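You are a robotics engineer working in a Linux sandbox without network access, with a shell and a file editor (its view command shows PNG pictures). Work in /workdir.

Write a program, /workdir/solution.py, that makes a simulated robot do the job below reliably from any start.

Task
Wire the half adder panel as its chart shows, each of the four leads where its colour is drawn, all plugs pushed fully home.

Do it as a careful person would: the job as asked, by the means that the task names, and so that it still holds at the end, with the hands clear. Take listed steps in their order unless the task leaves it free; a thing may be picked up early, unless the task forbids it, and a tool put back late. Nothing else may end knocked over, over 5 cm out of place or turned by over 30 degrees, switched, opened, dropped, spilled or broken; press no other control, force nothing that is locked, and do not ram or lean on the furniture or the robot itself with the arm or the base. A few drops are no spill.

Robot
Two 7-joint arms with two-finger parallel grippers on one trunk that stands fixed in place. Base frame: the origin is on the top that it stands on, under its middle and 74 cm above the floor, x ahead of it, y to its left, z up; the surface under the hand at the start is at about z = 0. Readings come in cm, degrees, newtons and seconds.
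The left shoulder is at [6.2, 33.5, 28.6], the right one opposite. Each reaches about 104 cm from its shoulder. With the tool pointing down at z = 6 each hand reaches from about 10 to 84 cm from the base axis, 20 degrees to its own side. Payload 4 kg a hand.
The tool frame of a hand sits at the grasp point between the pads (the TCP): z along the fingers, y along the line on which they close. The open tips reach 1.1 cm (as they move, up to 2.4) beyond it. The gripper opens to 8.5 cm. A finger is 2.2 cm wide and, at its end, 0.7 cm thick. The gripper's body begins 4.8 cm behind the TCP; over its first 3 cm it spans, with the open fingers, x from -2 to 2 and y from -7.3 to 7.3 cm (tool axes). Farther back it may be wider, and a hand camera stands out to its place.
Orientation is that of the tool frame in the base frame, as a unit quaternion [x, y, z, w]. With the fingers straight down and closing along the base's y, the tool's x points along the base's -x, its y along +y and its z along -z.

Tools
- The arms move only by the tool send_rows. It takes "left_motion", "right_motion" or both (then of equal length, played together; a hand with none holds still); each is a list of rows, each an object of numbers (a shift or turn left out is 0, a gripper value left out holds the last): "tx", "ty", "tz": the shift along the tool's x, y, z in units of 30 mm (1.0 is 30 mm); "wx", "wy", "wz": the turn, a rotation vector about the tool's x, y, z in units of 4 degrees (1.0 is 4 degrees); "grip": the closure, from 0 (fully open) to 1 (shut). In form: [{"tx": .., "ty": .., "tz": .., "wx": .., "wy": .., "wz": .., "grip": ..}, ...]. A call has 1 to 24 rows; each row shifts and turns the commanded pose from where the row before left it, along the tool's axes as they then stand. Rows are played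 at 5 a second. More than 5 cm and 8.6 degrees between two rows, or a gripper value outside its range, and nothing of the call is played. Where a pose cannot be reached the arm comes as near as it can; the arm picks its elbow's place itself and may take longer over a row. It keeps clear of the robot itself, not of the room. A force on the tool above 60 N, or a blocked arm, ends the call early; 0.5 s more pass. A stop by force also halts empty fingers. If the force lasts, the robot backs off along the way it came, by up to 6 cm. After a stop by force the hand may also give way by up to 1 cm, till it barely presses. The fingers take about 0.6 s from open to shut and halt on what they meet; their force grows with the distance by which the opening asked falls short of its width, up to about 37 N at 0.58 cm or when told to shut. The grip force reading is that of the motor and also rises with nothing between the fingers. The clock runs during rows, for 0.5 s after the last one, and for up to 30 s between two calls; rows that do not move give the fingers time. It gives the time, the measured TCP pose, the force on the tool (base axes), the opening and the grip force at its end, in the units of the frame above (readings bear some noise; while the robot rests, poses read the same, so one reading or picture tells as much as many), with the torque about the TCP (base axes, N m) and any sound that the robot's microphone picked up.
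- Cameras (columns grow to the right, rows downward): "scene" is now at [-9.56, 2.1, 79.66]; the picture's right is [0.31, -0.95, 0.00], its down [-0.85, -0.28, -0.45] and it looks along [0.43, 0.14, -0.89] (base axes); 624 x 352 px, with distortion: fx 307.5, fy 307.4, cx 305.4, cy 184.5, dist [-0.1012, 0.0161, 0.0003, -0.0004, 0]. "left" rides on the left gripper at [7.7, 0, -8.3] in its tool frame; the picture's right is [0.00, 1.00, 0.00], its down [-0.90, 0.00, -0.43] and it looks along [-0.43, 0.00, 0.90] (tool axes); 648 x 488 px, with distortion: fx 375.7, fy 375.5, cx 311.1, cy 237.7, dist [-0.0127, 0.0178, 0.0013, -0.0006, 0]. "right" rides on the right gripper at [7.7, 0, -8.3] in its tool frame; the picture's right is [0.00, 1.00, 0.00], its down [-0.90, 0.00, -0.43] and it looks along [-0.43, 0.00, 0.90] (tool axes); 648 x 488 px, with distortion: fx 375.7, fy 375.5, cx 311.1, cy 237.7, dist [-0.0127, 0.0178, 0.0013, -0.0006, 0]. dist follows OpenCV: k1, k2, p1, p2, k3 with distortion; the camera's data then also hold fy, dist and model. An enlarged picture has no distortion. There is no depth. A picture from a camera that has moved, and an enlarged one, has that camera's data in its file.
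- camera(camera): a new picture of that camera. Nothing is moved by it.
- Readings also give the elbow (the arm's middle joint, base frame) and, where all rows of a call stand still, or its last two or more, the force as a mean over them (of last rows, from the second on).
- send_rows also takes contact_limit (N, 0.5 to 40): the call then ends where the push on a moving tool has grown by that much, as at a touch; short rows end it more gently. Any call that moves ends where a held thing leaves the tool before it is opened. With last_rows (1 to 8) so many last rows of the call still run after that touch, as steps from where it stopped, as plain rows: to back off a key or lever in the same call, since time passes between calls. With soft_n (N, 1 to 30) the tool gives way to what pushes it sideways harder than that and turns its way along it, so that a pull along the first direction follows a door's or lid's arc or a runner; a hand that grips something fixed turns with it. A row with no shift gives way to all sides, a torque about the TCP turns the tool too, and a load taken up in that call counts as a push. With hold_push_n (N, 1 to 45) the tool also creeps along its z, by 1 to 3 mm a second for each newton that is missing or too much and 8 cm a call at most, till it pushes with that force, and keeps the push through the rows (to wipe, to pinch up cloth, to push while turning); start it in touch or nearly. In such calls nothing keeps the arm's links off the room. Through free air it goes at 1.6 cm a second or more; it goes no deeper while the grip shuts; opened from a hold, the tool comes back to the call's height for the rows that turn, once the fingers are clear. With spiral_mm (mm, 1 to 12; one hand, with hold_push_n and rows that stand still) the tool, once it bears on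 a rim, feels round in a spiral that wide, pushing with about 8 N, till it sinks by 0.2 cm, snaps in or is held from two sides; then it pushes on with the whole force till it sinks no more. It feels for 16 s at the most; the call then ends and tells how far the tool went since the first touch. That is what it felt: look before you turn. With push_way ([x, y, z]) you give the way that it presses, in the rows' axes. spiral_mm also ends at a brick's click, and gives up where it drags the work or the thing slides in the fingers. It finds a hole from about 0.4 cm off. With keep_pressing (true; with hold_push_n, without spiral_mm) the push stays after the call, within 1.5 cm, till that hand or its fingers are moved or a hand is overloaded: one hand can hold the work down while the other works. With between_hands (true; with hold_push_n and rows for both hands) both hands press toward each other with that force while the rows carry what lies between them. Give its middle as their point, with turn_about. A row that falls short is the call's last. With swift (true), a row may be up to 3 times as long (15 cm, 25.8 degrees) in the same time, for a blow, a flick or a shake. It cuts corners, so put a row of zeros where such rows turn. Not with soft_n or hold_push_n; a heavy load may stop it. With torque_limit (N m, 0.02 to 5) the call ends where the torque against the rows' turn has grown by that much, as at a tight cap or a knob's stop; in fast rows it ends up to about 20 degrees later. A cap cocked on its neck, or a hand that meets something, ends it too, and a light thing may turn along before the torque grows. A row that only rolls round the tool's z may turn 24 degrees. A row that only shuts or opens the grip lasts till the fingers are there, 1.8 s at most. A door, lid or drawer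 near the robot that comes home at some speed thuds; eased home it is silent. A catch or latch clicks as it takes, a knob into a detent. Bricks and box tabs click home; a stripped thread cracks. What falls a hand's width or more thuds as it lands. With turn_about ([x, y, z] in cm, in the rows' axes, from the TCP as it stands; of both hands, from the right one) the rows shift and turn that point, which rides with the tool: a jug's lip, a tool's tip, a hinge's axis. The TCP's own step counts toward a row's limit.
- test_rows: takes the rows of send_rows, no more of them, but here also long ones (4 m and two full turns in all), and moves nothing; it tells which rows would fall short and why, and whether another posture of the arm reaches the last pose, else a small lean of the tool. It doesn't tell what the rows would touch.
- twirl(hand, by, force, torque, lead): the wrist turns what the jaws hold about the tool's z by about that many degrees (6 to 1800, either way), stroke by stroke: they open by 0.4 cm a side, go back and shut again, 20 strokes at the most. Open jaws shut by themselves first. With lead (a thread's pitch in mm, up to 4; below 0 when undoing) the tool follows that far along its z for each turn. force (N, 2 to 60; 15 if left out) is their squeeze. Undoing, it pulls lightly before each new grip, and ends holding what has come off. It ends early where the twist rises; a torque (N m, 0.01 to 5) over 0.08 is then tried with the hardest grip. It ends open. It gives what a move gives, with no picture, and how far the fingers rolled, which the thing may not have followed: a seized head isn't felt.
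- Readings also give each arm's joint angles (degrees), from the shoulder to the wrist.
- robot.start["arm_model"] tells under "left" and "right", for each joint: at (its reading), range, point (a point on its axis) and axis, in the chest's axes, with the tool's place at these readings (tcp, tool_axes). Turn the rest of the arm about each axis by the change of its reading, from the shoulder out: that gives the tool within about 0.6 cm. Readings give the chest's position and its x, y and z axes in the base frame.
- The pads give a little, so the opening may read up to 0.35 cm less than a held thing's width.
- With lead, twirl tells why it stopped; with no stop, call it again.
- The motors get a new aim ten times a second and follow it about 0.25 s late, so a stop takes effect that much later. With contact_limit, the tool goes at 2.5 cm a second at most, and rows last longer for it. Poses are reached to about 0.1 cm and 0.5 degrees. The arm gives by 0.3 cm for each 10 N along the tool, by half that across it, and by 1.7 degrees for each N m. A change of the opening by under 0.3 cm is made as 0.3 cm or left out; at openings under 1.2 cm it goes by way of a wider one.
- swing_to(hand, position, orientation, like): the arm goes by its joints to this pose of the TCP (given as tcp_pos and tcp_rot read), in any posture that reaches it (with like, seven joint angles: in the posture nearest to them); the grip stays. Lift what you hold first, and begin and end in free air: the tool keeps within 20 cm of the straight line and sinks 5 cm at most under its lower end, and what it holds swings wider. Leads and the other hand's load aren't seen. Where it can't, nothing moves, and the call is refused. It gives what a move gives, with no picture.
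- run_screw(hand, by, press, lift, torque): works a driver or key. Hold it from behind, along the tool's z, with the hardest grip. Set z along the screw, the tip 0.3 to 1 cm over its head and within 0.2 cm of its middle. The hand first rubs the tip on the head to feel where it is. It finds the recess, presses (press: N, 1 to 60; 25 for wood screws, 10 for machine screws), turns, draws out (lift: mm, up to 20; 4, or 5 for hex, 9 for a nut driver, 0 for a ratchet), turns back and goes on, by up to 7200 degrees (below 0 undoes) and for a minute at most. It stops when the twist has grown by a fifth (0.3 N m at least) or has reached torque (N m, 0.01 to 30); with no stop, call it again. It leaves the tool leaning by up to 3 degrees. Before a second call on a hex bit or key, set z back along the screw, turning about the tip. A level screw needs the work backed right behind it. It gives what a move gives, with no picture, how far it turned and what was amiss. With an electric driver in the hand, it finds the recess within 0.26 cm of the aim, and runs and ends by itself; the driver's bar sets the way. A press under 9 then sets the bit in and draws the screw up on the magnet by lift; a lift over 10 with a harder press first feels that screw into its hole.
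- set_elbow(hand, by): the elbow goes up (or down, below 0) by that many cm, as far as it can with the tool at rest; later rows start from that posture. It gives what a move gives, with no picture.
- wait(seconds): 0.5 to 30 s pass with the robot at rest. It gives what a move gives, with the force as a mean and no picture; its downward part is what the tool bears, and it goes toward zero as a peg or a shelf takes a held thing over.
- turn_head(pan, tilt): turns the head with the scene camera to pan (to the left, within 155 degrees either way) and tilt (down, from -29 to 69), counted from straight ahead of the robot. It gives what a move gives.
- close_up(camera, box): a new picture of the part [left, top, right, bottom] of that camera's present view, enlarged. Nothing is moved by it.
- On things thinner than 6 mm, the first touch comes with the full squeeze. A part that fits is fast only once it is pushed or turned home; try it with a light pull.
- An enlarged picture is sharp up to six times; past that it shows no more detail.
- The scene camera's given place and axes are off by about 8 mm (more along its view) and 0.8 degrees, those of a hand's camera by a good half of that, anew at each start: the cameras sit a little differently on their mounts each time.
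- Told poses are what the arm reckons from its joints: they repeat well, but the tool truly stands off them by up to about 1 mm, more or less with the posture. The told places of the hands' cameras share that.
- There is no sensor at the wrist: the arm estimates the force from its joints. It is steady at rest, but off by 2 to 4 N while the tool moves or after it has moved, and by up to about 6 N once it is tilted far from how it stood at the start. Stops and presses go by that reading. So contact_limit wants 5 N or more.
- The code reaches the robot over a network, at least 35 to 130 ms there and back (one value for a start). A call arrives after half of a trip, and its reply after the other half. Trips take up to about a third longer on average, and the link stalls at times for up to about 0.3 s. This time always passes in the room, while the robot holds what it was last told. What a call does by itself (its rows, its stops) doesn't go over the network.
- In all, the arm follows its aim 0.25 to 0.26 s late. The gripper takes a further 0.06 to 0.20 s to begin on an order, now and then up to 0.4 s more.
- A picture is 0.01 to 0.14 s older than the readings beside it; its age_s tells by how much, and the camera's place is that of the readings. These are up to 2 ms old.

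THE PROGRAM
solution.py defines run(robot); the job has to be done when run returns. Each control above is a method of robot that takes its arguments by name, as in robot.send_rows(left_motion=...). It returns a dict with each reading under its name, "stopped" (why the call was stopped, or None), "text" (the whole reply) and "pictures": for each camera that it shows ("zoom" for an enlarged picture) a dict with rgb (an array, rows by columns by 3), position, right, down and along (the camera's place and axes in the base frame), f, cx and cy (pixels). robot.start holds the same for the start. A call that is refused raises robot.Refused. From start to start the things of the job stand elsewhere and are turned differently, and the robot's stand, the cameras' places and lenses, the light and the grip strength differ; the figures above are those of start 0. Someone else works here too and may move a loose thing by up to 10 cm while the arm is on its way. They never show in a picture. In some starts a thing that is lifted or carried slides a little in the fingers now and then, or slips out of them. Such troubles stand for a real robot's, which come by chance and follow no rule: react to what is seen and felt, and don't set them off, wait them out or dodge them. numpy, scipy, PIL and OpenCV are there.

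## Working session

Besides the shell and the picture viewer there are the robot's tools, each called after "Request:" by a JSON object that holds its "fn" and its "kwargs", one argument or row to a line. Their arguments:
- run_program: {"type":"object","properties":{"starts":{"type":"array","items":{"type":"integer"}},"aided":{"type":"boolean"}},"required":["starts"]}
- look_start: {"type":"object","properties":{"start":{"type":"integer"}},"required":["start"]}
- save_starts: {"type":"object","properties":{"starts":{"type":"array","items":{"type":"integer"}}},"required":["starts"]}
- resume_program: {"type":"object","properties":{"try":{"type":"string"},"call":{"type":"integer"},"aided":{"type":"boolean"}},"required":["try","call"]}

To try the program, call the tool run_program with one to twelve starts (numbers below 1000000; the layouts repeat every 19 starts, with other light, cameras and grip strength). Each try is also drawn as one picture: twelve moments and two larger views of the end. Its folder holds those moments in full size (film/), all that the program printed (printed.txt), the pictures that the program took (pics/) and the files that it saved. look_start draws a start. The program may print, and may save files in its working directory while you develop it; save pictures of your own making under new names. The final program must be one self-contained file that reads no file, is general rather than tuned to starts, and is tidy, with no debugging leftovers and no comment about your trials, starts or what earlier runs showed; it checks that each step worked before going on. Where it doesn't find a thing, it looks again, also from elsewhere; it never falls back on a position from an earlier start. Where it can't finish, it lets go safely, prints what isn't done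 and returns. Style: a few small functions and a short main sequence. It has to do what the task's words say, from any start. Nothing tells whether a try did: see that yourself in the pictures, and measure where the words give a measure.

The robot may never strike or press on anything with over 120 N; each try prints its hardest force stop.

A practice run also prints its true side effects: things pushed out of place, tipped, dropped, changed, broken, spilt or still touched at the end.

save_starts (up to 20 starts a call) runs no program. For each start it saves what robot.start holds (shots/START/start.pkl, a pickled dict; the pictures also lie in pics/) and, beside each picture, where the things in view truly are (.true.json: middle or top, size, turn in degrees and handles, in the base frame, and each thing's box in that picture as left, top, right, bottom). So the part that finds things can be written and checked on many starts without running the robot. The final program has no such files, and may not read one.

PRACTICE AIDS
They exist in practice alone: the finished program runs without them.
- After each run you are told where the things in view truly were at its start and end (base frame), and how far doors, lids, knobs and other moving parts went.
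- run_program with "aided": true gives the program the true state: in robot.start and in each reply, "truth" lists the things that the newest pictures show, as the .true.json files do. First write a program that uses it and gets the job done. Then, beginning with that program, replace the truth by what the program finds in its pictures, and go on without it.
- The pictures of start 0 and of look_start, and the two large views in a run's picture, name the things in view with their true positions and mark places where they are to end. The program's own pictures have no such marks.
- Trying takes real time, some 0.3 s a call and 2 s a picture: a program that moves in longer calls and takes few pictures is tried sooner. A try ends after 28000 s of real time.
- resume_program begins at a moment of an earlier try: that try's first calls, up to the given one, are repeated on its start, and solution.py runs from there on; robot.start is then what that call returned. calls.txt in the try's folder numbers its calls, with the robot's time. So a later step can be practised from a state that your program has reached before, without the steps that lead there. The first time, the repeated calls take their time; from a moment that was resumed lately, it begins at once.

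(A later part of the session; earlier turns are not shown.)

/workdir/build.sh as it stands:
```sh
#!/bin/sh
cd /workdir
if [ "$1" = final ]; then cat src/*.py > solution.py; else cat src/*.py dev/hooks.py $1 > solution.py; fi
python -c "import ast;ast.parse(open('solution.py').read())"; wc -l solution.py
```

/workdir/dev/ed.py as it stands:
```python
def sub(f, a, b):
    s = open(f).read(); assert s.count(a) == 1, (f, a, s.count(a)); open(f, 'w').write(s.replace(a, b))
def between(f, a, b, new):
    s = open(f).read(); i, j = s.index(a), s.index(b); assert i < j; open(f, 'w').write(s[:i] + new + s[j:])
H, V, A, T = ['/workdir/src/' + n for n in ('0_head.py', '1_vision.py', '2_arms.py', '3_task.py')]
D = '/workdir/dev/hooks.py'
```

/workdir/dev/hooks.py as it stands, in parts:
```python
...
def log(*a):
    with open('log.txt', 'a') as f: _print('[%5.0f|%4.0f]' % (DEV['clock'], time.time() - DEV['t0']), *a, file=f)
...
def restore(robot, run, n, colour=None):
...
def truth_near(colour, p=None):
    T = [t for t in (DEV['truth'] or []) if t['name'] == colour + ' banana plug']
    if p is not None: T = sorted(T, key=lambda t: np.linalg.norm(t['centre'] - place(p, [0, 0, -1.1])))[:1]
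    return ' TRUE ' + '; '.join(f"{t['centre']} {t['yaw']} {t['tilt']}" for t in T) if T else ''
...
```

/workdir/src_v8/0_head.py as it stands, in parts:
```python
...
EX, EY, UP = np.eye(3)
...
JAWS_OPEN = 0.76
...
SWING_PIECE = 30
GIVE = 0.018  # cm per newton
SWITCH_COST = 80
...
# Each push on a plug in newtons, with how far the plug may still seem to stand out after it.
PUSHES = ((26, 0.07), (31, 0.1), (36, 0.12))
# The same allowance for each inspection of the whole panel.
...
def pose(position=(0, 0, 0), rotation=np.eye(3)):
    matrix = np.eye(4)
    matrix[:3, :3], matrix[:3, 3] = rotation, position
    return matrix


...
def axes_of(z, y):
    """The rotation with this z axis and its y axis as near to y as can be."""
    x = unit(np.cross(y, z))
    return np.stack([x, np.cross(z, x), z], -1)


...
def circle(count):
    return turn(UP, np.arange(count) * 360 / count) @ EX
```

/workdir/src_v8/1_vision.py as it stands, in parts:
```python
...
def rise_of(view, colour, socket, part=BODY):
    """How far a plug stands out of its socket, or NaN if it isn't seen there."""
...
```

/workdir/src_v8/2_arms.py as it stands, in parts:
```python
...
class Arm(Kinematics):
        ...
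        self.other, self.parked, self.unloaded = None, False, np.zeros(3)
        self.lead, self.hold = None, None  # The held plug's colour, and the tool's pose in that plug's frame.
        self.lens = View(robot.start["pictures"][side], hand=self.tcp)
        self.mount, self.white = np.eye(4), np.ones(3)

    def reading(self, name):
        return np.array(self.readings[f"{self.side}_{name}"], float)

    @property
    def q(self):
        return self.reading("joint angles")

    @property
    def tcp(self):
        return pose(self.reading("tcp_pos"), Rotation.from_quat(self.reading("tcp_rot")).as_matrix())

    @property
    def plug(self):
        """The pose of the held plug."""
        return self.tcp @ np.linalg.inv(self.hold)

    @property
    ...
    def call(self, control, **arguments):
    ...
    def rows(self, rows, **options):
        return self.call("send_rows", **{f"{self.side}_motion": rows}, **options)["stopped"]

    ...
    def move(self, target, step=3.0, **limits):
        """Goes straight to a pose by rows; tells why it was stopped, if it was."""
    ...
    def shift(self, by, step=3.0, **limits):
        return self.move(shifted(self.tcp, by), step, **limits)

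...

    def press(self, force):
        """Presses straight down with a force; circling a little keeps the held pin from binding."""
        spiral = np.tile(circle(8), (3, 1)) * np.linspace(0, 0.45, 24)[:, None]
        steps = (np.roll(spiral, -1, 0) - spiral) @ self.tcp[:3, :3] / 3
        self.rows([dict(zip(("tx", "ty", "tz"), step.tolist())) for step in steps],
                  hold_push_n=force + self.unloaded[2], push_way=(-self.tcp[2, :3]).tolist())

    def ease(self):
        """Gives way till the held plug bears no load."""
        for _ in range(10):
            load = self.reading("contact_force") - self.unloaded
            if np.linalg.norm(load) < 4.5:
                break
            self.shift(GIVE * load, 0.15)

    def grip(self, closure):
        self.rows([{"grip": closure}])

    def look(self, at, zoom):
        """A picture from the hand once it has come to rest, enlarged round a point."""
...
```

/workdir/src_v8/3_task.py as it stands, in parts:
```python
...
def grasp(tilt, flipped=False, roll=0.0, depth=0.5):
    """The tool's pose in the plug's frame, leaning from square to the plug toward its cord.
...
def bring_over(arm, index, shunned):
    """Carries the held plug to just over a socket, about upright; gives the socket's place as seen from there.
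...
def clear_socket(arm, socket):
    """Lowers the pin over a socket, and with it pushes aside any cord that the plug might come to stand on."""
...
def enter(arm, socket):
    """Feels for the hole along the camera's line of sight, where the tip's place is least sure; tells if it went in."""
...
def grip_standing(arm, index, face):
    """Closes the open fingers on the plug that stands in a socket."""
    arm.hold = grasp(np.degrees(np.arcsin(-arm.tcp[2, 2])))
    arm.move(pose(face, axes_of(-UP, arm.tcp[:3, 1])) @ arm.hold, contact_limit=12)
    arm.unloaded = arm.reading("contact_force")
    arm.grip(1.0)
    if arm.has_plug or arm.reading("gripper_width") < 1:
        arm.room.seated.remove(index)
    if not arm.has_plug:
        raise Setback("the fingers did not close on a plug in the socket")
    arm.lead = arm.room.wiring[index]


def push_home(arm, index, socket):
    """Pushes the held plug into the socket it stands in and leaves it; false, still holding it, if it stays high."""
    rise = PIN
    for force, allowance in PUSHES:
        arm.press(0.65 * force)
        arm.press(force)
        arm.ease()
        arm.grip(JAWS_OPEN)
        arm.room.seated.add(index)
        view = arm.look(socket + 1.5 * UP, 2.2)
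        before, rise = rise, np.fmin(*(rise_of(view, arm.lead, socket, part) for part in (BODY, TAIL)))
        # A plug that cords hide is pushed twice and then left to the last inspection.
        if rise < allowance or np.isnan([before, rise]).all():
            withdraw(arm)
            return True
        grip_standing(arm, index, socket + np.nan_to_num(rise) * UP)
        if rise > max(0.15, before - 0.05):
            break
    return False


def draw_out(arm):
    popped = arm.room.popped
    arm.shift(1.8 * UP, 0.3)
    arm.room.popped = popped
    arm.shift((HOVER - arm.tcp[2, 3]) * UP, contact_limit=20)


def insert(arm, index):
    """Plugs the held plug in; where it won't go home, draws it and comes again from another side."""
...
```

```bash
cd /workdir; cat src/1_vision.py; ls runs | tail -20; grep -n "press\|ease\|enter\|push_home" runs/041_start21/log.txt | head -80
```

```text
# ---------------------------------------------------------------- vision

class View:
    """A picture and the camera that took it; mount corrects where that sits on its hand."""

    def __init__(self, picture, white=(1, 1, 1), hand=np.eye(4), mount=np.eye(4)):
        self.picture, self.hand = picture, hand
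        self.rgb = picture["rgb"].astype(np.float32) / np.float32(white)
        told = pose(picture["position"], np.stack([picture[k] for k in ("right", "down", "along")], 1))
        self.on_hand = np.linalg.inv(hand) @ told
        self.remount(mount)
        self.focal = np.array([picture["f"], picture.get("fy", picture["f"])])
        self.centre = np.array([picture["cx"], picture["cy"]])
        self.dist = np.array(picture.get("dist", np.zeros(5)), float)
        self.smooth = cv2.GaussianBlur(self.rgb, (0, 0), 0.8)
        self.tints = {}

    def remount(self, mount):
        self.frame = self.hand @ self.on_hand @ mount
        self.eye = self.frame[:3, 3]

    def pixels(self, points):
        local = (points - self.eye) @ self.frame[:3, :3]
        x, y = np.moveaxis(np.clip(local[..., :2] / np.maximum(local[..., 2:], 0.1), -1.5, 1.5), -1, 0)
        k1, k2, p1, p2, _ = self.dist
        r = x * x + y * y
        gain = 1 + k1 * r + k2 * r * r + 2 * p1 * y + 2 * p2 * x
        return self.centre + self.focal * np.stack([x * gain + p2 * r, y * gain + p1 * r], -1)

    def ray(self, pixel):
        x, y = cv2.undistortPoints(((pixel - self.centre) / self.focal).reshape(1, 1, 2), np.eye(3), self.dist).ravel()
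        return unit(self.frame[:3, :3] @ [x, y, 1])

    def scale(self, point):
        """Pixels per cm at a point."""
        return self.focal[0] / max((point - self.eye) @ self.frame[:3, 2], 1.0)

    def covers(self, pixels):
        return ((pixels > 6) & (pixels < np.array(self.rgb.shape[1::-1]) - 7)).all(-1)

    def shows(self, points):
        return self.covers(self.pixels(points))

    def sample(self, image, points):
        return read_pixels(image, self.pixels(points))

    def tint(self, colour=None):
        """Per pixel, 0 to 1: how surely it has that lead's colour, or that of any lead."""
        if colour is None:
            return reduce(np.maximum, map(self.tint, HUES))
        if colour not in self.tints:
            hue = np.array(HUES[colour], np.float32)
            chroma = np.log((self.smooth[..., ::2] + 4) / (self.smooth[..., 1:2] + 4))
            along, aside = chroma @ hue / (hue @ hue), np.abs(chroma @ [hue[1], -hue[0]]) / (hue @ hue)
            self.tints[colour] = (np.clip((along - 0.25) / 0.25, 0, 1) * (aside < 0.42 * along)).astype(np.float32)
        return self.tints[colour]


def read_pixels(image, pixels):
    return map_coordinates(image, [pixels[..., 1], pixels[..., 0]], order=1)


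def match_dots(view, image, dots, radius, tilt, xs, ys):
    """Where a pattern of bright dots, standing on the table's top, best fits an image: score and pose."""
    rim = np.vstack([0.6 * radius * circle(6), 1.45 * radius * circle(6)])
    pattern = (dots[:, None] + rim @ tilt.T).reshape(-1, 3)
    wanted = unit(np.tile(np.repeat([1.0, -1.0], 6), len(dots)))

    def best(spots, yaws):
        scores = []
        for yaw in yaws:
            seen = view.sample(image, spots[:, None] + pattern @ turn(UP, yaw).T)
            seen -= seen.mean(1, keepdims=True)
            scores.append(seen @ wanted / (np.linalg.norm(seen, axis=1) + 0.3 * image.std()))
        i, j = np.unravel_index(np.argmax(scores), (len(yaws), len(spots)))
        return scores[i][j], spots[j], yaws[i]

    def grid(x, y):
        return np.stack(np.meshgrid(x, y, 0.0), -1).reshape(-1, 3)

    _, spot, yaw = best(grid(np.arange(*xs, 0.6 * radius), np.arange(*ys, 0.6 * radius)), np.arange(-18, 19, 4.5))
    fine = np.linspace(-0.6, 0.6, 9) * radius
    score, spot, yaw = best(spot + grid(fine, fine), yaw + np.arange(-4, 4.1, 0.5))
    return score, pose(spot, turn(UP, yaw))


def find_panel(view, xs=(15, 45), ys=(-20, 45), levels=(PANEL_TOP,)):
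    """The pose of the middle of the sockets, on whichever level it seems to be, or None."""
    darkness = 255 - view.smooth.max(2)
    matches = [match_dots(view, darkness, SOCKETS + level * UP, SOCKET_RADIUS, np.eye(3), xs, ys) for level in levels]
    best = np.argmax([score for score, _ in matches])
    return shifted(matches[best][1], levels[best] * UP) if matches[best][0] > 0.7 else None


def white_of(view, panel):
    """The camera's colour cast, from the bare strip between the two columns of sockets."""
    strip = place(panel, np.mgrid[-6:6:20j, -2:2:7j, 0:1].T.reshape(-1, 3))
    white = np.array([np.median(view.sample(view.picture["rgb"][..., i].astype(float), strip)) for i in range(3)])
    return white / white[1]


def read_chart(view, panel):
    """The pose of the chart's foot and the colour it draws at each socket, or None."""
    tilt = turn(EY, -CHART_SLOPE)
    dots = (CHART_SCALE * SOCKETS + [14.6, 3.3, 0]) @ tilt.T
    x, y = panel[:2, 3]
    score, foot = match_dots(view, view.tint(), dots, 1.0, tilt, (x + 8, x + 36), (y - 25, y + 25))
    spots = place(foot, dots[:, None] + 0.5 * circle(8) @ tilt.T)
    ends = 2 * list(HUES)
    shares = np.array([view.sample(view.tint(colour), spots).mean(1) for colour in ends]).T
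    sockets, chosen = linear_sum_assignment(-shares)
    # Seven dots settle the eighth, which a cord may cover.
    if score > 0.55 and np.sum(shares[sockets, chosen] > 0.5) >= 7:
        return foot, [ends[i] for i in chosen]
    return None


def socket_middle(view, guess):
    """The middle of a socket's dark ring on the level of the guess, or None if it isn't seen clearly."""
    spokes, radii = circle(48), np.linspace(0.45, 1.0, 40)
    for _ in range(3):
        points = guess + spokes[:, None] * radii[:, None]
        light = view.sample(view.rgb.max(2), points)
        dark, bright = np.percentile(light, [15, 80])
        edges = 0.45 + 0.55 * np.clip((bright - light) / (bright - dark + 1e-6), 0, 1).mean(1)
        fit = least_squares(lambda x: spokes[:, :2] @ x[:2] + x[2] - edges, [0, 0, SOCKET_RADIUS],
                            loss="cauchy", f_scale=0.02)
        guess = guess + [*fit.x[:2], 0]
    clear = np.mean(np.abs(fit.fun) < 0.04) > 0.65 and abs(fit.x[2] - SOCKET_RADIUS) < 0.06
    return guess if clear and bright > 1.6 * dark and view.shows(points).all() else None


def fit_mount(views, guess):
    """From several views of the sockets: how the camera sits off its told place, and the panel's pose."""
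    sightings = []
    for view in views:
        view.remount(np.eye(4))
        rough = find_panel(view, guess[0, 3] + [-4, 4], guess[1, 3] + [-4, 4], PANEL_TOP + np.linspace(-2.4, 2.4, 7))
        found = [] if rough is None else [(s, socket_middle(view, place(rough, s))) for s in SOCKETS]
        found = [(s, view.pixels(middle)) for s, middle in found if middle is not None]
        if len(found) >= 4:
            sightings.append((view, *map(np.array, zip(*found))))
    if len(sightings) < 5:
        return None

    def misfit(x):
        errors = [x[:6], [(x[8] - PANEL_TOP) * 40]]
        for view, sockets, pixels in sightings:
            view.remount(nudge(x))
            errors.append((view.pixels(sockets @ turn(UP, x[9]).T + x[6:9]) - pixels).ravel())
        return np.concatenate(errors)

    fit = least_squares(misfit, [0] * 6 + [*guess[:3, 3], 0], loss="soft_l1")
    return (nudge(fit.x), pose(fit.x[6:9], turn(UP, fit.x[9]))) if np.median(np.abs(fit.fun)) < 1 else None


def silhouette(view, points):
    """The corners of a convex shape's outline in a view, its sides, and their outward normals."""
    pixels = view.pixels(points)
    corners = pixels[cv2.convexHull(pixels.astype(np.float32), returnPoints=False).ravel()]
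    sides = np.roll(corners, -1, 0) - corners
    return corners, sides, unit(sides) @ [[0, -1], [1, 0]]


def find_edges(view, colour, plug, reach, part):
    """Pixels where the colour ends, within reach of the outline of a plug's body, nose or tail."""
    corners, sides, normals = silhouette(view, place(plug, part))
    run = np.append(0, np.cumsum(np.linalg.norm(sides, axis=1)))
    side, share = np.divmod(np.interp(np.arange(OUTLINE_POINTS) / OUTLINE_POINTS * run[-1], run, range(len(run))), 1)
    corners, sides, normals = (part[side.astype(int)] for part in (corners, sides, normals))
    starts, scale = corners + share[:, None] * sides, view.scale(plug[:3, 3])
    steps = np.arange(-reach * scale - 1, reach * scale + 1.01, 0.2)

    def profile(image, offset):
        return read_pixels(image, starts[:, None] + normals[:, None] * (steps + offset)[:, None])

    gap, tint = max(2.0, 0.04 * scale), view.tint(colour)
    red, blue = HUES[colour]
    contrast = view.smooth @ np.float32([red, -red - blue, blue])
    drop = (profile(contrast, -1) - profile(contrast, 1)) * np.clip(profile(tint, -gap) - profile(tint, gap) - 0.4, 0, 0.3)
    drop *= np.exp(-0.5 * (steps / steps[-1] / 1.5) ** 2)
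    edges = starts + normals * steps[drop.argmax(1)][:, None]
    in_front = normals @ unit(view.pixels(plug[:3, 3]) - view.pixels(place(plug, MIDDLE))) > 0.3
    return edges[(drop.max(1) > 0) & view.covers(edges) & np.where(in_front, part is not TAIL, part is not NOSE)]


def fit_plug(views, colour, guess, slack=(1, 1, 1, 15, 15, 1, 0.03), part=BODY):
    """Fits a plug's pose to its outline; gives it and, for each view, the share of the outline that agrees.

    slack is how far the guess may be off along and about its own x, y and z, and how much stouter
    than it is the plug may look.
    """
    def moved(x):
        return guess @ pose(MIDDLE) @ nudge(np.append(x[:5], 0)) @ pose(-MIDDLE, turn(UP, x[5]))

    def gaps(x):
        points = place(moved(x), part)
        for view, edges in zip(views, outlines):
            (corners, _, normals), scale = silhouette(view, points), view.scale(points[0])
            gap = (edges @ normals.T - (corners * normals).sum(1)).max(1) - x[6] * scale
            yield gap / (reaches[-1] * (7 + 0.12 * scale))

    def misfit(x):
        gap = np.concatenate(list(gaps(x)))
        return np.append(0.4 * gap / (1 + (gap / max(1.0, 0.8 * reach / reaches[-1])) ** 2) ** 0.45, x / slack)

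    x, reaches = np.zeros(7), (0.5, 0.25, 0.1, 0.04, 0.02) if part is NOSE else (0.45, 0.45, 0.2, 0.1)
    for reach in reaches:
        outlines = [find_edges(view, colour, moved(x), reach, part) for view in views]
        x = least_squares(misfit, x, x_scale=slack, max_nfev=20).x
    return moved(x), np.array([np.exp(-(gap / 2) ** 2).sum() / OUTLINE_POINTS for gap in gaps(x)])


def best_fit(view, colour, guesses, slack, part=BODY):
    """The fit to one view that agrees best, from several guesses: its pose and its share."""
    fits = [fit_plug([view], colour, guess, slack, part) for guess in guesses]
    plug, shares = max(fits, key=lambda fit: fit[1][0])
    return plug, shares[0]


def fit_held(view, colour, guess):
    """A held plug's pose. The curve of its front edge tells how it has pivoted between the pads."""
    whole, share = best_fit(view, colour, [guess], (0.03, 0.1, 0.5, 0.7, 2, 1, 0.03))
    guess = whole if share > 0.25 else guess
    rolled = [guess @ pose(rotation=turn(UP, roll)) for roll in (0, 15, -15)]
    (_, unmoved), (plug, share) = (best_fit(view, colour, rolled, (0.1, 0.07, 0.5, 0.7, pivot, 20, 0.008), NOSE)
                                   for pivot in (0.5, 10))
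    convincing = share > np.clip(unmoved + 0.055, 0.22, 0.31)
    return pose(plug[:3, 3], axes_of(plug[:3, 2], guess[:3, 1])) if convincing else guess


def stands(view, colour, socket):
    """Whether a view shows a lead's colour where its plug would stand in a socket."""
    return view.sample(view.tint(colour), socket + np.linspace(0.4, 2.8, 13)[:, None] * UP).mean() > 0.3


def rise_of(view, colour, socket, part=BODY):
    """How far a plug stands out of its socket, or NaN if it isn't seen there."""
    facing = axes_of(-UP, np.cross(socket - view.eye, UP))
    guesses = [pose(socket + rise * UP, facing) for rise in (0, 0.3, 0.6)]
    plug, share = best_fit(view, colour, guesses, (0.02, 0.1, 0.5, 1.5, 1, 1, 0.03), part)
    rise = plug[2, 3] - socket[2]
    return rise if share > 0.35 and rise > -0.3 else np.nan


def levelled(rises):
    """The rises of all plugs in one view, less the plane that they share, which is the camera's error."""
    plane = np.c_[SOCKETS[:, :2] / 10, np.ones(len(SOCKETS))]
    fit = least_squares(lambda x: np.append(np.nan_to_num(rises - plane @ x), x * [0.2, 0.2, 0.03]), np.zeros(3),
                        loss="soft_l1", f_scale=0.015)
    return rises - plane @ fit.x


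def likeness(views, colour, middles, pins):
    """How well plugs with these middles and pin directions match the colour in the views, up to 1."""
    marks = np.array([(z, side, 1 / 15) for z in (-1.2, -0.6, 0, 0.6, 1.1) for side in (-0.35, 0, 0.35)]
                     + [(z, side, -1 / 20) for z in (-1.0, 0, 1.0) for side in (-0.9, 0.9)]
                     + [(1.9, side, -1 / 12) for side in (-0.35, 0, 0.35)]
                     + [(-1.95, side, -1 / 20) for side in (-0.55, 0.55)]
                     + [(z, 0, 1 / 8) for z in (-1.8, -2.1)])
    total = 0
    for view in views:
        across = unit(np.cross(pins, middles - view.eye))
        points = middles[:, None] + marks[:, :1] * pins[:, None] + marks[:, 1:2] * across[:, None]
        total = total + view.sample(view.tint(colour), points) @ marks[:, 2] / 1.25
    return total / len(views)


def thick_spots(view, colour):
    """Pixels where the colour is as wide as a plug's body, which a cord is not."""
    scale = view.focal[0] / (view.eye[2] - 2) * abs(view.frame[2, 2])
    # The wide closing bridges another lead's cord that lies across the plug.
    own, any_lead = (cv2.morphologyEx((tint > 0.5).astype(np.uint8), cv2.MORPH_CLOSE, np.ones((2 * int(gap * scale) + 3,) * 2))
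                     for tint, gap in ((view.tint(colour), 0.3), (view.tint(), 0.04)))
    depth = cv2.distanceTransform(own & any_lead, cv2.DIST_L2, 5)
    count, labels, stats, _ = cv2.connectedComponentsWithStats((depth > 0.33 * scale).astype(np.uint8))
    for i in range(1, count):
        area = stats[i, cv2.CC_STAT_AREA] / scale ** 2
        if 0.25 < area < 9:
            spots = np.argwhere(labels == i)[:, ::-1].astype(float)
            yield spots.mean(0)
            if area > 2.2:
                yield from spots[np.linspace(0, len(spots) - 1, 8).astype(int)[1:-1]]


def find_plugs(views, colour):
    """Rough poses of the plugs of one colour that some views show, the likeliest first."""
    pins = (turn(UP, np.arange(0, 360, 15))[:, None] @ turn(EY, [-25, 0, 25, 50, 75]) @ EX).reshape(-1, 3)
    heights, found, plugs = np.arange(0.6, 7, 0.5), [], []
    for view, spot in [(view, spot) for view in views for spot in thick_spots(view, colour)]:
        ray = view.ray(spot)
        middles = view.eye + ray * ((heights - view.eye[2]) / min(ray[2], -0.1))[:, None]
        tried = np.repeat(middles, len(pins), 0), np.tile(pins, (len(middles), 1))
        for spread in (0.5, 0.3, 0.15, 0.08, 0.04):
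            scores = likeness(views, colour, *tried) - 0.04 * np.abs(tried[1][:, 2]) - 0.015 * np.abs(tried[0][:, 2] - 0.6)
            middle, pin = (np.repeat(part[np.argsort(-scores)[:8]], 60, 0) for part in tried)
            tried = (middle + RANDOM.normal(0, spread, middle.shape), unit(pin + RANDOM.normal(0, spread / 2, pin.shape)))
        found.append((scores.max(), middle[0], pin[0]))
    for score, middle, pin in sorted(found, key=lambda hit: -hit[0]):
        apart = [np.linalg.norm(np.cross(place(plug, MIDDLE) - middle, unit(middle - view.eye)))
                 for plug in plugs for view in views]
        if score > 0.6 and min(apart, default=9) > 1.6:
            plugs.append(lying_pose(middle + 1.5 * pin, pin))
    return plugs


def settled(plug, eye):
    """Where a plug that seems to lie about on the table really lies, along the line of sight from this eye."""
    middle, pin = place(plug, MIDDLE), plug[:3, 2]
    pin = unit(pin * [1, 1, abs(pin[2]) > 0.05])
    gap = place(lying_pose(middle + 1.5 * pin, pin), np.vstack([BODY, (PIN + 0.1) * UP]))[:, 2].min()
    if gap > 0.6:
        return lying_pose(plug[:3, 3], plug[:3, 2])
    return lying_pose(middle + 1.5 * pin - gap * (eye - middle) / (eye - middle)[2], pin)


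def lying_pose(face, pin):
    """A plug's pose with its y axis level and its x axis upward."""
    return pose(face, axes_of(pin, np.cross(pin, UP) + 1e-9 * EY))

034_start46
034_start47
035_start37
036_start46
037_start46
038_start17
039_start17
040_start17
041_start17
041_start21
041_start44
041_start46
041_start48
041_start49
041_start50
041_start52
041_start53
041_start54
041_start55
041_start56
32:[  213| 298]  entered True [ 0.01 -0.03 -0.38] F [0.2 0.3 3.2]
34:[  219| 306]  press 17 F [-3.7 -5.3 18.4] tcp [38.42 21.97  6.24]
35:[  224| 314]  press 26 F [ -3.9 -10.   31.1] tcp [38.41 22.1   6.  ]
36:[  232| 325]  eased n 7 F [0.3 2.  3.8] tcp [38.37 22.08  6.04]
39:[  234| 329]  release c=[37.91 23.85  4.  ] yaw=100.3 tilt=0.7 F [ 1.7  2.5 -0.2]
57:[  335| 487]  entered True [ 0.05 -0.03 -0.47] F [-2.1 -3.1  4.9]
59:[  341| 503]  press 17 F [ -4.5 -10.   20.4] tcp [38.8  30.74  6.4 ]
60:[  346| 516]  press 26 F [ -8.1 -12.7  28.1] tcp [38.78 30.84  6.35]
61:[  354| 534]  eased n 8 F [0.5 1.9 3.4] tcp [38.71 30.8   6.37]
64:[  358| 542]  release c=[37.82 32.43  4.41] yaw=84.3 tilt=0.9 F [2.  1.4 0.6]
84:[  472| 715]  entered True [-0.06 -0.04 -0.43] F [-2.8 -1.3  5.8]
85:[  478| 724]  press 17 F [-3.9 -7.7 17.6] tcp [33.14 31.41  6.75]
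86:[  483| 733]  press 26 F [-5.  -8.5 28.7] tcp [33.18 31.41  6.66]
87:[  491| 742]  eased n 8 F [0.  1.6 3.7] tcp [33.17 31.38  6.68]
91:[  502| 757]  press 20 F [-2.5 -8.6 20.9] tcp [32.96 31.3   5.87]
92:[  507| 764]  press 31 F [ -5.4 -12.5  32.6] tcp [32.95 31.3   5.86]
93:[  517| 776]  eased n 9 F [1.3 2.  2.9] tcp [32.97 31.27  5.9 ]
110:[  593| 916]  entered True [-0.05 -0.17 -0.34] F [-0.5 -4.   6.6]
111:[  599| 931]  press 17 F [-3.3 -6.8 16.1] tcp [34.15 30.27  6.3 ]
112:[  604| 943]  press 26 F [-4.6 -8.4 28.4] tcp [34.2  30.51  5.79]
113:[  614| 962]  eased n 10 F [0.3 2.6 2.8] tcp [34.16 30.48  5.9 ]
117:[  625| 982]  press 20 F [-1.6 -7.2 21.9] tcp [34.15 30.49  6.26]
118:[  630| 993]  press 31 F [ -5.9 -11.4  32.4] tcp [34.23 30.65  5.8 ]
119:[  641|1015]  eased n 10 F [0.  2.  3.3] tcp [34.21 30.66  5.85]
128:[  673|1071]  release c=[28.26 47.26  1.27] yaw=-179.8 tilt=90.3 F [0.  2.3 4.7]
151:[  790|1231]  entered True [ 0.07  0.12 -0.44] F [-1.7  0.3  1.9]
153:[  796|1241]  press 17 F [-5.  -9.7 17.8] tcp [33.27 30.9   6.08]
154:[  801|1250]  press 26 F [ -3.9 -11.8  27.8] tcp [33.32 31.    5.96]
155:[  809|1261]  eased n 7 F [0.9 1.1 4.1] tcp [33.34 30.96  6.  ]
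158:[  811|1265]  release c=[34.83 32.58  4.31] yaw=133.7 tilt=1.7 F [ 1.3  1.2 -0.9]
180:[  932|1445]  entered True [ 0.01  0.01 -0.69] F [-3.2  0.6  3.2]
182:[  937|1455]  press 17 F [-4.1 -0.7 18.5] tcp [34.23 21.98  6.44]
183:[  942|1463]  press 26 F [-3.  -1.6 25.7] tcp [34.22 21.98  6.38]
184:[  947|1471]  eased n 4 F [2.2 0.8 0. ] tcp [34.2  22.04  6.41]
187:[  949|1476]  release c=[34.67 23.92  4.41] yaw=147.5 tilt=0.9 F [0.4 1.  2.6]
206:[ 1057|1624]  entered True [-0.03 -0.01 -0.38] F [-0.9 -2.5  1.6]
207:[ 1063|1639]  press 17 F [-4.3 -6.1 19.3] tcp [29.07 31.06  6.88]
208:[ 1068|1649]  press 26 F [ -4.3 -11.2  28.6] tcp [29.13 31.15  6.63]
209:[ 1076|1662]  eased n 8 F [1.1 2.8 3.3] tcp [29.13 31.11  6.66]
213:[ 1087|1684]  press 20 F [-3.4 -9.  22.6] tcp [28.97 30.97  6.1 ]
214:[ 1093|1696]  press 31 F [ -4.4 -12.2  33.2] tcp [29.01 31.02  5.93]
215:[ 1103|1717]  eased n 10 F [1.  2.  3.2] tcp [29.03 31.02  5.97]
228:[ 1160|1839]  entered True [ 0.11  0.03 -0.51] F [-2.   1.1  1.7]
229:[ 1165|1852]  press 17 F [-0.1 -2.3 16.9] tcp [30.31 30.86  6.98]
230:[ 1170|1864]  press 26 F [-1.2  1.9 28.6] tcp [30.32 31.29  5.92]
231:[ 1181|1891]  eased n 10 F [0.6 1.  4. ] tcp [30.33 31.29  5.98]
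236:[ 1191|1918]  release c=[30.14 32.13  4.3 ] yaw=0.0 tilt=0.3 F [ 3.9 -0.1 -1. ]
260:[ 1332|2146]  release c=[17.55 12.17  0.85] yaw=-89.8 tilt=89.9 F [-1.4  2.8  3.8]
282:[ 1478|2362]  entered True [ 0.04  0.29 -0.49] F [-0.9 -3.9  3.8]
284:[ 1484|2370]  press 17 F [-2.5 -6.5 18.2] tcp [29.93 30.97  6.2 ]
285:[ 1489|2381]  press 26 F [ -3.7 -10.2  27.4] tcp [29.93 31.03  6.1 ]
286:[ 1498|2392]  eased n 9 F [-0.1  2.4  3.6] tcp [29.92 31.07  6.13]
289:[ 1501|2396]  release c=[30.33 32.77  4.27] yaw=175.3 tilt=4.8 F [ 0.1  1.  -0.7]
305:[ 1627|2582]  release c=[34.41 10.96  0.66] yaw=179.7 tilt=90.1 F [-2.1  0.2  1.6]
319:[ 1730|2726]  release c=[28.48 11.01  0.69] yaw=-180.0 tilt=90.0 F [-2.6  2.4  0.1]
336:[ 1829|2817]  entered True [-0.04  0.01 -0.44] F [-2.2  1.3  3.5]
338:[ 1834|2823]  press 17 F [-5.1 -3.  19.4] tcp [29.43 22.32  6.42]
339:[ 1839|2830]  press 26 F [-4.5 -4.9 27.5] tcp [29.5  22.51  5.95]
340:[ 1848|2837]  eased n 8 F [0.7 2.4 2.5] tcp [29.49 22.53  5.97]
343:[ 1850|2840]  release c=[30.12 23.99  3.85] yaw=-48.1 tilt=2.6 F [1.4 1.  2.8]
371:[ 1998|2986]  entered True [-0.05 -0.12 -0.37] F [4.  3.  3.2]
372:[ 2003|2993]  press 17 F [ 1.1 -4.3 18.2] tcp [26.07 22.11  6.61]
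374:[ 2008|3000]  press 26 F [-2.  -4.9 29.1] tcp [26.12 22.21  5.76]
375:[ 2018|3010]  eased n 9 F [1.8 2.6 2.9] tcp [26.14 22.24  5.82]
378:[ 2020|3013]  release c=[27.05 23.93  3.96] yaw=-21.7 tilt=4.4 F [2.9 1.8 2.2]
399:[ 2141|3136]  entered True [-0.04  0.07 -0.48] F [1.  1.2 7.1]
401:[ 2147|3145]  press 17 F [ 0.5 -4.2 18.7] tcp [26.25 30.81  6.4 ]
402:[ 2152|3154]  press 26 F [-1.8 -7.1 28.5] tcp [26.28 30.88  6.33]
403:[ 2162|3170]  eased n 10 F [1.6 2.6 3.9] tcp [26.31 30.95  6.37]
406:[ 2165|3174]  release c=[27.12 32.58  4.25] yaw=175.8 tilt=0.8 F [ 0.9  1.7 -0.4]
```

```bash
cd /workdir; sed -n 275,300p runs/041_start21/calls.txt | cut -c1-200; sed -n 70,135p runs/041_start21/log.txt | cut -c1-220
```

```text
275 462.3 s send_rows
276 463.4 s wait
277 463.6 s close_up
278 465.2 s send_rows
279 466.0 s send_rows
280 469.3 s send_rows
281 470.4 s wait
282 470.5 s close_up
283 472.1 s send_rows
284 477.5 s send_rows
285 482.9 s send_rows
286 484.3 s send_rows
287 485.6 s send_rows
288 486.6 s send_rows
289 487.7 s send_rows
290 488.5 s send_rows
291 489.3 s send_rows
292 490.1 s send_rows
293 491.0 s send_rows
294 492.6 s send_rows
295 493.8 s wait
296 493.9 s close_up
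297 495.1 s send_rows
298 496.2 s send_rows
299 501.6 s send_rows
300 507.0 s send_rows
[  405| 600]  fit ['v048', 'v049', 'v050'] [0.84 0.87 0.91] c=[18.14 40.05  0.53] yaw=-112.8 tilt=89.5 d [-0.08 -0.01  0.04] [ 1.9 -0.6]  TRUE [18.2, 39.9, 0.6] -113.0 90
[  405| 600]  fit ['v048', 'v049', 'v050'] [0.8  0.88 0.91] c=[16.6  36.36  0.56] yaw=-112.8 tilt=89.9 d [-0.02 -0.12  0.13] [-0.5 -0.2]  TRUE [16.6, 36.2, 0.6] -113.0 90
[  405| 610]  plan_pick -> ('right', 'c=[16.59 36.35  0.61] yaw=-112.8 tilt=90.0')
[  415| 618]  travel right n 50 i 0 q [ 55.  61.  -4.  55. -42.  77. 114.] tcp [21.1 30.1 13.4]
[  421| 624]  fit ['v051', 'v052'] [0.9 0.9] c=[16.63 36.34  0.63] yaw=-112.8 tilt=89.9 d [ 0.01  0.01 -0.04] [-0.  -0.1]  TRUE [16.6, 36.2, 0.6] -113.0 90
[  426| 630]  fit ['v051', 'v052', 'v053'] [0.89 0.83 0.85] c=[16.62 36.36  0.54] yaw=-112.7 tilt=90.1 d [-0.07  0.02  0.01] [0.1 0.1]  TRUE [16.6, 36.2, 0.6] -113.0 90
[  431| 634]  grip 1.25 29.0 F [ 1.   1.5 -0.7] tcp [18.38 35.71  2.52]
[  436| 649]  plan_pick -> ('right', 'c=[18.13 40.03  0.61] yaw=-112.8 tilt=90.0')
[  448| 673]  travel right n 158 i 14 q [82. 41.  0. 82. 58. 41. 88.] tcp [33.  31.4 20.9]
[  452| 683]  held v054 c=[34.61 32.38 12.51] yaw=-59.4 tilt=0.9 pitch -0.9 d [0.02 0.07 0.06]  TRUE [34.7, 32.3, 12.5] -60.0 1
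[  458| 691]  sight_socket -> [34.62 32.33  3.38]
[  460| 698]  held v057 c=[34.62 32.35  6.28] yaw=-111.9 tilt=0.4 pitch -0.3 d [-0.01  0.02 -0.02]  TRUE [34.7, 32.3, 6.3] -60.0 1
[  463| 702]  held v058 c=[34.6  32.35  6.28] yaw=-83.2 tilt=1.8 pitch -1.6 d [ 0.04  0.01 -0.01]  TRUE [34.7, 32.3, 6.3] -60.0 0
[  470| 714]  held v059 c=[34.61 32.3   5.46] yaw=-83.0 tilt=1.4 pitch -1.3 d [-0.01  0.    0.03]  TRUE [34.7, 32.2, 5.5] -60.0 1
[  472| 715]  entered True [-0.06 -0.04 -0.43] F [-2.8 -1.3  5.8]
[  478| 724]  press 17 F [-3.9 -7.7 17.6] tcp [33.14 31.41  6.75]
[  483| 733]  press 26 F [-5.  -8.5 28.7] tcp [33.18 31.41  6.66]
[  491| 742]  eased n 8 F [0.  1.6 3.7] tcp [33.17 31.38  6.68]
[  494| 746] NOTE rise 0.41 (0.4) v060
[  494| 746]   tail 0.42
[  496| 749]  grip 1.25 28.6 F [ 1.  -0.2 -0.4] tcp [32.65 31.22  6.5 ]
[  502| 757]  press 20 F [-2.5 -8.6 20.9] tcp [32.96 31.3   5.87]
[  507| 764]  press 31 F [ -5.4 -12.5  32.6] tcp [32.95 31.3   5.86]
[  517| 776]  eased n 9 F [1.3 2.  2.9] tcp [32.97 31.27  5.9 ]
[  519| 780] NOTE rise 0.43 (0.4) v061
[  519| 780]   tail 0.42
[  522| 783]  grip 1.25 28.4 F [-0.8  1.7  0.3] tcp [32.7  31.18  6.42]
[  522| 783] draw_out NOTE
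[  533| 802]  travel right n 157 i 17 q [ 80.  37.  29.  97.  95. -25.  85.] tcp [34.2 30.4 21. ]
[  537| 812]  held v062 c=[34.66 32.31 12.57] yaw=97.6 tilt=0.4 pitch 0.2 d [0. 0. 0.]  TRUE [34.8, 32.5, 13.0] -16.0 1
[  543| 821]  sight_socket -> [34.62 32.31  3.41]
[  546| 826]  held v065 c=[34.55 32.33  6.83] yaw=73.6 tilt=0.3 pitch -0.0 d [ 0.01  0.09 -0.5 ]  TRUE [34.7, 32.6, 6.8] -16.0 1
[  549| 832]  held v066 c=[34.58 32.31  6.29] yaw=10.1 tilt=1.7 pitch -1.6 d [ 0.05 -0.04 -0.01]  TRUE [34.8, 32.6, 6.2] -16.0 1
[  556| 844]  held v067 c=[34.66 32.55  5.96] yaw=6.7 tilt=1.8 pitch -1.7 d [ 0.03 -0.04  0.01]  TRUE [34.8, 32.8, 5.9] -16.0 2
[  560| 854]  held v068 c=[34.56 32.36  6.13] yaw=-5.2 tilt=3.1 pitch -3.0 d [0.01 0.02 0.04]  TRUE [34.7, 32.6, 6.1] -16.0 2
[  568| 867]  held v069 c=[34.65 32.43  5.97] yaw=-148.8 tilt=0.6 pitch 0.4 d [ 0.    0.03 -0.07]  TRUE [34.8, 32.6, 5.9] -16.0 0
[  573| 879]  held v070 c=[34.64 32.43  6.24] yaw=-38.4 tilt=0.8 pitch -0.8 d [ 0.01 -0.01 -0.01]  TRUE [34.8, 32.7, 6.2] -16.0 0
[  580| 890]  held v071 c=[34.78 32.59  5.95] yaw=-75.6 tilt=0.6 pitch -0.3 d [ 0.   -0.04 -0.01]  TRUE [34.9, 32.8, 5.9] -16.0 0
[  584| 898]  held v072 c=[34.64 32.38  6.24] yaw=-152.3 tilt=0.7 pitch 0.5 d [-0.04 -0.01  0.03]  TRUE [34.8, 32.6, 6.2] -16.0 1
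[  591| 912]  held v073 c=[34.57 32.08  5.59] yaw=-155.7 tilt=0.6 pitch 0.5 d [ 0.    0.04 -0.02]  TRUE [34.7, 32.3, 5.5] -15.0 2
[  593| 916]  entered True [-0.05 -0.17 -0.34] F [-0.5 -4.   6.6]
[  599| 931]  press 17 F [-3.3 -6.8 16.1] tcp [34.15 30.27  6.3 ]
[  604| 943]  press 26 F [-4.6 -8.4 28.4] tcp [34.2  30.51  5.79]
[  614| 962]  eased n 10 F [0.3 2.6 2.8] tcp [34.16 30.48  5.9 ]
[  617| 967] NOTE rise 0.65 (0.6) v074
[  617| 967]   tail 0.60
[  620| 971]  grip 1.25 28.5 F [ 1.5  2.2 -1.2] tcp [34.03 30.25  6.76]
[  625| 982]  press 20 F [-1.6 -7.2 21.9] tcp [34.15 30.49  6.26]
[  630| 993]  press 31 F [ -5.9 -11.4  32.4] tcp [34.23 30.65  5.8 ]
[  641|1015]  eased n 10 F [0.  2.  3.3] tcp [34.21 30.66  5.85]
[  644|1022] NOTE rise 0.62 (0.6) v075
[  644|1022]   tail 0.59
[  647|1028]  grip 1.25 28.6 F [ 1.1  2.1 -0.8] tcp [33.96 29.98  6.24]
[  647|1028] draw_out NOTE
A lower: the plug does not go home
[  652|1034] lay_down 
[  665|1058]   swing off [79.85 43.93  5.19 81.88 -9.12  4.41 59.86] [78.7 44.   3.5 81.8 -0.5  4.4 52.2]
[  668|1062]  travel right n 291 i 5 q [ 68.  56.  -2.  63. -28.  26.  42.] tcp [28.5 45.2 13.7]
[  673|1071]  release c=[28.26 47.26  1.27] yaw=-179.8 tilt=90.3 F [0.  2.3 4.7]
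[  684|1081]  withdrawn F [ 1.5  3.6 -1.6]
[  684|1081] plug_in ======== yellow 1 cpu 89
[  689|1086]  travel right n 154 i 26 q [ 59.  51.  -1.  31. -14.  82.  45.] tcp [35.4 33.1 30.8]
[  696|1097]  find v076 yellow ['c=[23.21 39.24  0.61] yaw=-60.3 tilt=91.2', 'c=[28.04 46.36  1.21] yaw=172.6 tilt=90.8', 'c=[27.71 42.34  0.55] yaw=-8.3 tilt=89.9']  TRUE [23.3, 39.0, 0.7] -60.0 90; [28.1, 46.2, 1.2] 16
[  702|1103]  travel right n 150 i 8 q [ 69.  32.  -3.  66. -11.  65.  37.] tcp [20.5 28.4 31.4]
[  708|1112]  fit ['v079', 'v080', 'v081'] [0.84 0.6  0.87] c=[23.25 39.16  0.57] yaw=-60.5 tilt=88.5 d [-0.06 -0.06  0.19] [ 2.  -1.4]  TRUE [23.3, 39.0, 0.7] -60.0 90
[  708|1112]  fit ['v079', 'v080', 'v081'] [0.88 0.82 0.9 ] c=[28.03 46.33  1.16] yaw=173.0 tilt=96.0 d [ 0.66 -0.05 -0.44] [0.4 6.1]  TRUE [28.1, 46.2, 1.2] 168.0 96
```

```bash
cd /workdir; cat > dev/x_base.py <<'EOF'


CASES = {472: ('041_start21', 59, 'yellow', (-2.8, -1.3, 5.8))}
def state(arm, tag=''):
    log(tag, 'tcp', arm.tcp[:3, 3], 'F', arm.reading('contact_force') - arm.unloaded, 'M', arm.reading('moment'), 'w', arm.reading('gripper_width'))
def peek(arm, socket):
    v = arm.look(socket + 1.5 * UP, 2.2); log('   peek', v.name, truth_near(arm.lead, arm.plug))
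    return v
def run(robot):
    name, n, colour, load = CASES[min(CASES, key=lambda t: abs(t - robot.start['clock']))]
    arms, arm, room = restore(robot, name, n, colour)
    index = int(np.argmin([np.linalg.norm(room.socket(i) - arm.tip) for i in range(8)]))
    socket = room.socket(index)
    arm.unloaded = arm.reading('contact_force') - load
    state(arm, 'start')
    experiment(arm, index, socket)
def finish(arm, socket):
    arm.ease(); arm.grip(JAWS_OPEN); state(arm, 'open')
    view = arm.look(socket + 1.5 * UP, 2.2)
    return rise_of(view, arm.lead, socket)
def path_rows(arm, path):
    steps = np.diff(np.vstack([np.zeros(3), path]), axis=0) @ arm.tcp[:3, :3] / 3
    return [dict(zip(("tx", "ty", "tz"), step.tolist())) for step in steps]
def servo(arm, force, gain, radius):
    load = (arm.reading('contact_force') - arm.unloaded) * [1, 1, 0]
    path = gain * load + np.vstack([radius * circle(8), np.zeros((3, 3))])
    r = arm.call('send_rows', **{arm.side + '_motion': path_rows(arm, path)}, hold_push_n=force + arm.unloaded[2], push_way=(-arm.tcp[2, :3]).tolist())
    state(arm, 'servo %d %s' % (force, r.get('heard')))
    return 'snap' in (r.get('heard') or '')
EOF
cat > dev/x_a.py <<'EOF'
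def experiment(arm, index, socket):
    for k in range(7):
        servo(arm, 17, 0.035, 0.2); peek(arm, socket)
    for k in range(3):
        servo(arm, 24, 0.035, 0.2); peek(arm, socket)
    finish(arm, socket)
EOF
cat dev/x_base.py dev/x_a.py > dev/x_tmp.py; ./build.sh dev/x_tmp.py
```

```text
1613 solution.py
```

Request:
{"fn": "resume_program", "kwargs": {
  "try": "041_start21",
  "call": 283,
  "aided": true
}}

```text
start 21: the program ran to its end; ended at 532 s after 48 calls; force stops 0; side effects: none; picture: runs/042_start21/film.png
truly, at the start (base frame, cm): red patch lead middle [44.4, 9.0, 0.3]; red banana plug middle [34.5, 10.3, 0.6], turned -93.0 degrees; red banana plug middle [34.3, 6.3, 0.6], turned -93.0 degrees; yellow patch lead middle [26.8, 34.8, 3.0]; yellow banana plug middle [18.2, 39.9, 0.6], turned -113.0 degrees; yellow banana plug middle [16.6, 36.2, 0.6], turned -113.0 degrees; blue patch lead middle [34.9, 44.0, 0.3]; blue banana plug middle [27.1, 51.5, 0.6], turned -123.0 degrees; blue banana plug middle [24.9, 48.2, 0.6], turned -123.0 degrees; green patch lead middle [31.2, 2.7, 0.3]; green banana plug middle [20.2, 2.8, 0.6], turned -75.0 degrees; green banana plug middle [21.2, -1.1, 0.6], turned -75.0 degrees; iron core middle [43.5, -14.0, 3.5], turned -85.0 degrees; blue coil middle [27.0, -15.4, 2.3], turned -95.0 degrees; thumb nut middle [35.5, -18.0, 0.8], turned 90.0 degrees; half adder chart middle [60.2, 26.2, 13.3], turned -92.0 degrees
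truly, at the end (base frame, cm): red patch lead middle [40.2, 30.8, 12.3]; red banana plug middle [37.9, 32.2, 4.5], turned -14.0 degrees; red banana plug middle [37.9, 23.8, 4.5], turned 16.0 degrees; yellow patch lead middle [34.6, 38.7, 4.5]; yellow banana plug middle [22.1, 39.1, 0.6], turned -101.0 degrees; yellow banana plug middle [34.7, 32.2, 4.5], turned -60.0 degrees; blue patch lead middle [34.9, 44.0, 0.3]; blue banana plug middle [27.1, 51.5, 0.6], turned -123.0 degrees; blue banana plug middle [24.9, 48.2, 0.6], turned -123.0 degrees; green banana plug middle [22.6, 4.0, 0.6], turned -78.0 degrees; green banana plug middle [22.0, -0.8, 0.6], turned -70.0 degrees; half adder chart middle [60.2, 26.2, 13.3], turned -92.0 degrees
```

```bash
cd /workdir; cut -c1-200 runs/042_start21/log.txt
```

```text
[  474| 324]  held v001 c=[34.65 32.35  5.43] yaw=-66.5 tilt=1.2 pitch -1.2 d [0.03 0.14 0.03]  TRUE [34.7, 32.2, 5.5] -60.0 1
[  476| 327]  held v002 c=[34.65 32.36  5.44] yaw=-115.3 tilt=0.6 pitch -0.3 d [-0.02  0.01 -0.  ]  TRUE [34.7, 32.2, 5.5] -60.0 1
[  476| 327] start tcp [33.04 31.28  7.39] F [-2.8 -1.3  5.8] M [-0.21 -0.33 -0.58] w 1.25
[  480| 330]   TEXT heard: snap snap
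[  480| 330] servo 17 snap tcp [33.07 31.34  6.38] F [-0.8 -5.1 13.3] M [ 0.11 -0.21 -0.03] w 1.25
[  481| 332]    peek v003  TRUE [34.7, 32.3, 4.5] -60.0 2
[  484| 335] servo 17 None tcp [33.05 31.31  6.35] F [ 0.7 -1.8 16. ] M [ 0.14 -0.32 -0.06] w 1.25
[  485| 336]    peek v004  TRUE [34.7, 32.2, 4.5] -60.0 1
[  488| 339] servo 17 None tcp [33.05 31.3   6.35] F [-0.1 -0.2 16.5] M [-0.04 -0.27 -0.2 ] w 1.25
[  490| 340]    peek v005  TRUE [34.7, 32.2, 4.5] -60.0 1
[  492| 343] servo 17 None tcp [33.05 31.3   6.35] F [ 0.  -1.2 17. ] M [-0.07 -0.14 -0.17] w 1.25
[  494| 345]    peek v006  TRUE [34.7, 32.2, 4.5] -60.0 1
[  497| 347] servo 17 None tcp [33.01 31.29  6.35] F [ 1.1 -1.2 16.5] M [ 0.17 -0.29 -0.03] w 1.25
[  498| 349]    peek v007  TRUE [34.7, 32.2, 4.5] -60.0 1
[  501| 351] servo 17 None tcp [33.01 31.29  6.35] F [-1.7 -3.5 17.8] M [ 0.27 -0.45 -0.06] w 1.25
[  502| 352]    peek v008  TRUE [34.7, 32.2, 4.5] -60.0 1
[  505| 355] servo 17 None tcp [33.01 31.26  6.34] F [-1.8 -0.5 17.8] M [ 0.25 -0.57 -0.16] w 1.25
[  506| 356]    peek v009  TRUE [34.7, 32.2, 4.5] -60.0 1
[  509| 359] servo 24 None tcp [32.98 31.27  6.32] F [-2.7 -3.8 24.7] M [ 0.36 -0.77 -0.14] w 1.25
[  510| 361]    peek v010  TRUE [34.7, 32.2, 4.5] -60.0 1
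[  513| 363] servo 24 None tcp [32.97 31.25  6.31] F [-1.9 -1.6 24.6] M [ 0.39 -0.89 -0.15] w 1.25
[  514| 365]    peek v011  TRUE [34.7, 32.2, 4.5] -60.0 1
[  518| 368] servo 24 None tcp [32.96 31.24  6.3 ] F [-0.6 -0.2 24.1] M [ 0.42 -0.9  -0.16] w 1.25
[  519| 369]    peek v012  TRUE [34.7, 32.2, 4.5] -60.0 1
[  529| 378]  eased n 10 F [1.1 1.1 3.9] tcp [32.99 31.27  6.35]
[  530| 379] open tcp [32.99 31.26  6.33] F [-0.5 -0.3 -0.7] M [ 0.17 -0.34 -0.18] w 2.03
[  532| 381] NOTE rise -0.02 (0.0) v013
```

```bash
cd /workdir; python - <<'EOF'
import sys; sys.path.insert(0,'dev')
from ed import *
between(A, '    def press(self, force):', '    def grip(self, closure):', '''    def press(self, force):
        """Presses straight down with a force, giving way sideways and circling so that the held pin doesn't bind."""
        path = GIVE * self.load * [1, 1, 0] + np.vstack([0.2 * circle(8), np.zeros((3, 3))])
        steps = np.diff(path, axis=0, prepend=0) @ self.tcp[:3, :3] / 3
        self.rows([dict(zip(("tx", "ty", "tz"), step.tolist())) for step in steps],
                  hold_push_n=force + self.unloaded[2], push_way=(-self.tcp[2, :3]).tolist())

    def ease(self):
        """Gives way till the held plug bears no load."""
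        for _ in range(12):
            if np.linalg.norm(self.load) < 4.5:
                break
            self.shift(GIVE * self.load, 0.15)

''')
sub(A, '''    @property
    def has_plug(self):''', '''    @property
    def load(self):
        return self.reading("contact_force") - self.unloaded

    @property
    def has_plug(self):''')
sub(H, 'GIVE = 0.018  # cm per newton', 'GIVE = 0.026  # cm per newton')
sub(H, 'PUSHES = ((26, 0.07), (31, 0.1), (36, 0.12))', 'PUSHES = ((24, 0.07), (30, 0.1), (36, 0.12))')
sub(T, '''        arm.press(0.65 * force)
        arm.press(force)
''', '''        for part_of_force in np.linspace(15, force, 6):
            arm.press(part_of_force)
''')
sub(T, '''    arm.hold = grasp(np.degrees(np.arcsin(-arm.tcp[2, 2])))
    arm.move(pose(face, axes_of(-UP, arm.tcp[:3, 1])) @ arm.hold, contact_limit=12)
    arm.unloaded = arm.reading("contact_force")
    arm.grip(1.0)
''', '''    plug = pose(face, axes_of(-UP, arm.tcp[:3, 1]))
    target = plug @ grasp(np.degrees(np.arcsin(-arm.tcp[2, 2])))
    for _ in range(2):
        arm.move(target, contact_limit=12)
    arm.unloaded = arm.reading("contact_force")
    arm.grip(1.0)
    arm.hold = np.linalg.inv(plug) @ arm.tcp
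''')
EOF
cat > dev/x_a.py <<'EOF'
def experiment(arm, index, socket):
    for k in range(3):
        for f in np.linspace(15, 24, 6): arm.press(f)
        arm.room.seated.add(index)
        r = finish(arm, socket)
        grip_standing(arm, index, socket + np.nan_to_num(r) * UP); log('hold', arm.hold[:3, 3], grasp(45)[:3, 3])
        draw_out(arm)
        socket = bring_over(arm, index, arm.tcp[:3, 2])
        clear_socket(arm, socket)
        if not enter(arm, socket): break
EOF
cat dev/x_base.py dev/x_a.py > dev/x_tmp.py; ./build.sh dev/x_tmp.py
```

```text
1623 solution.py
```

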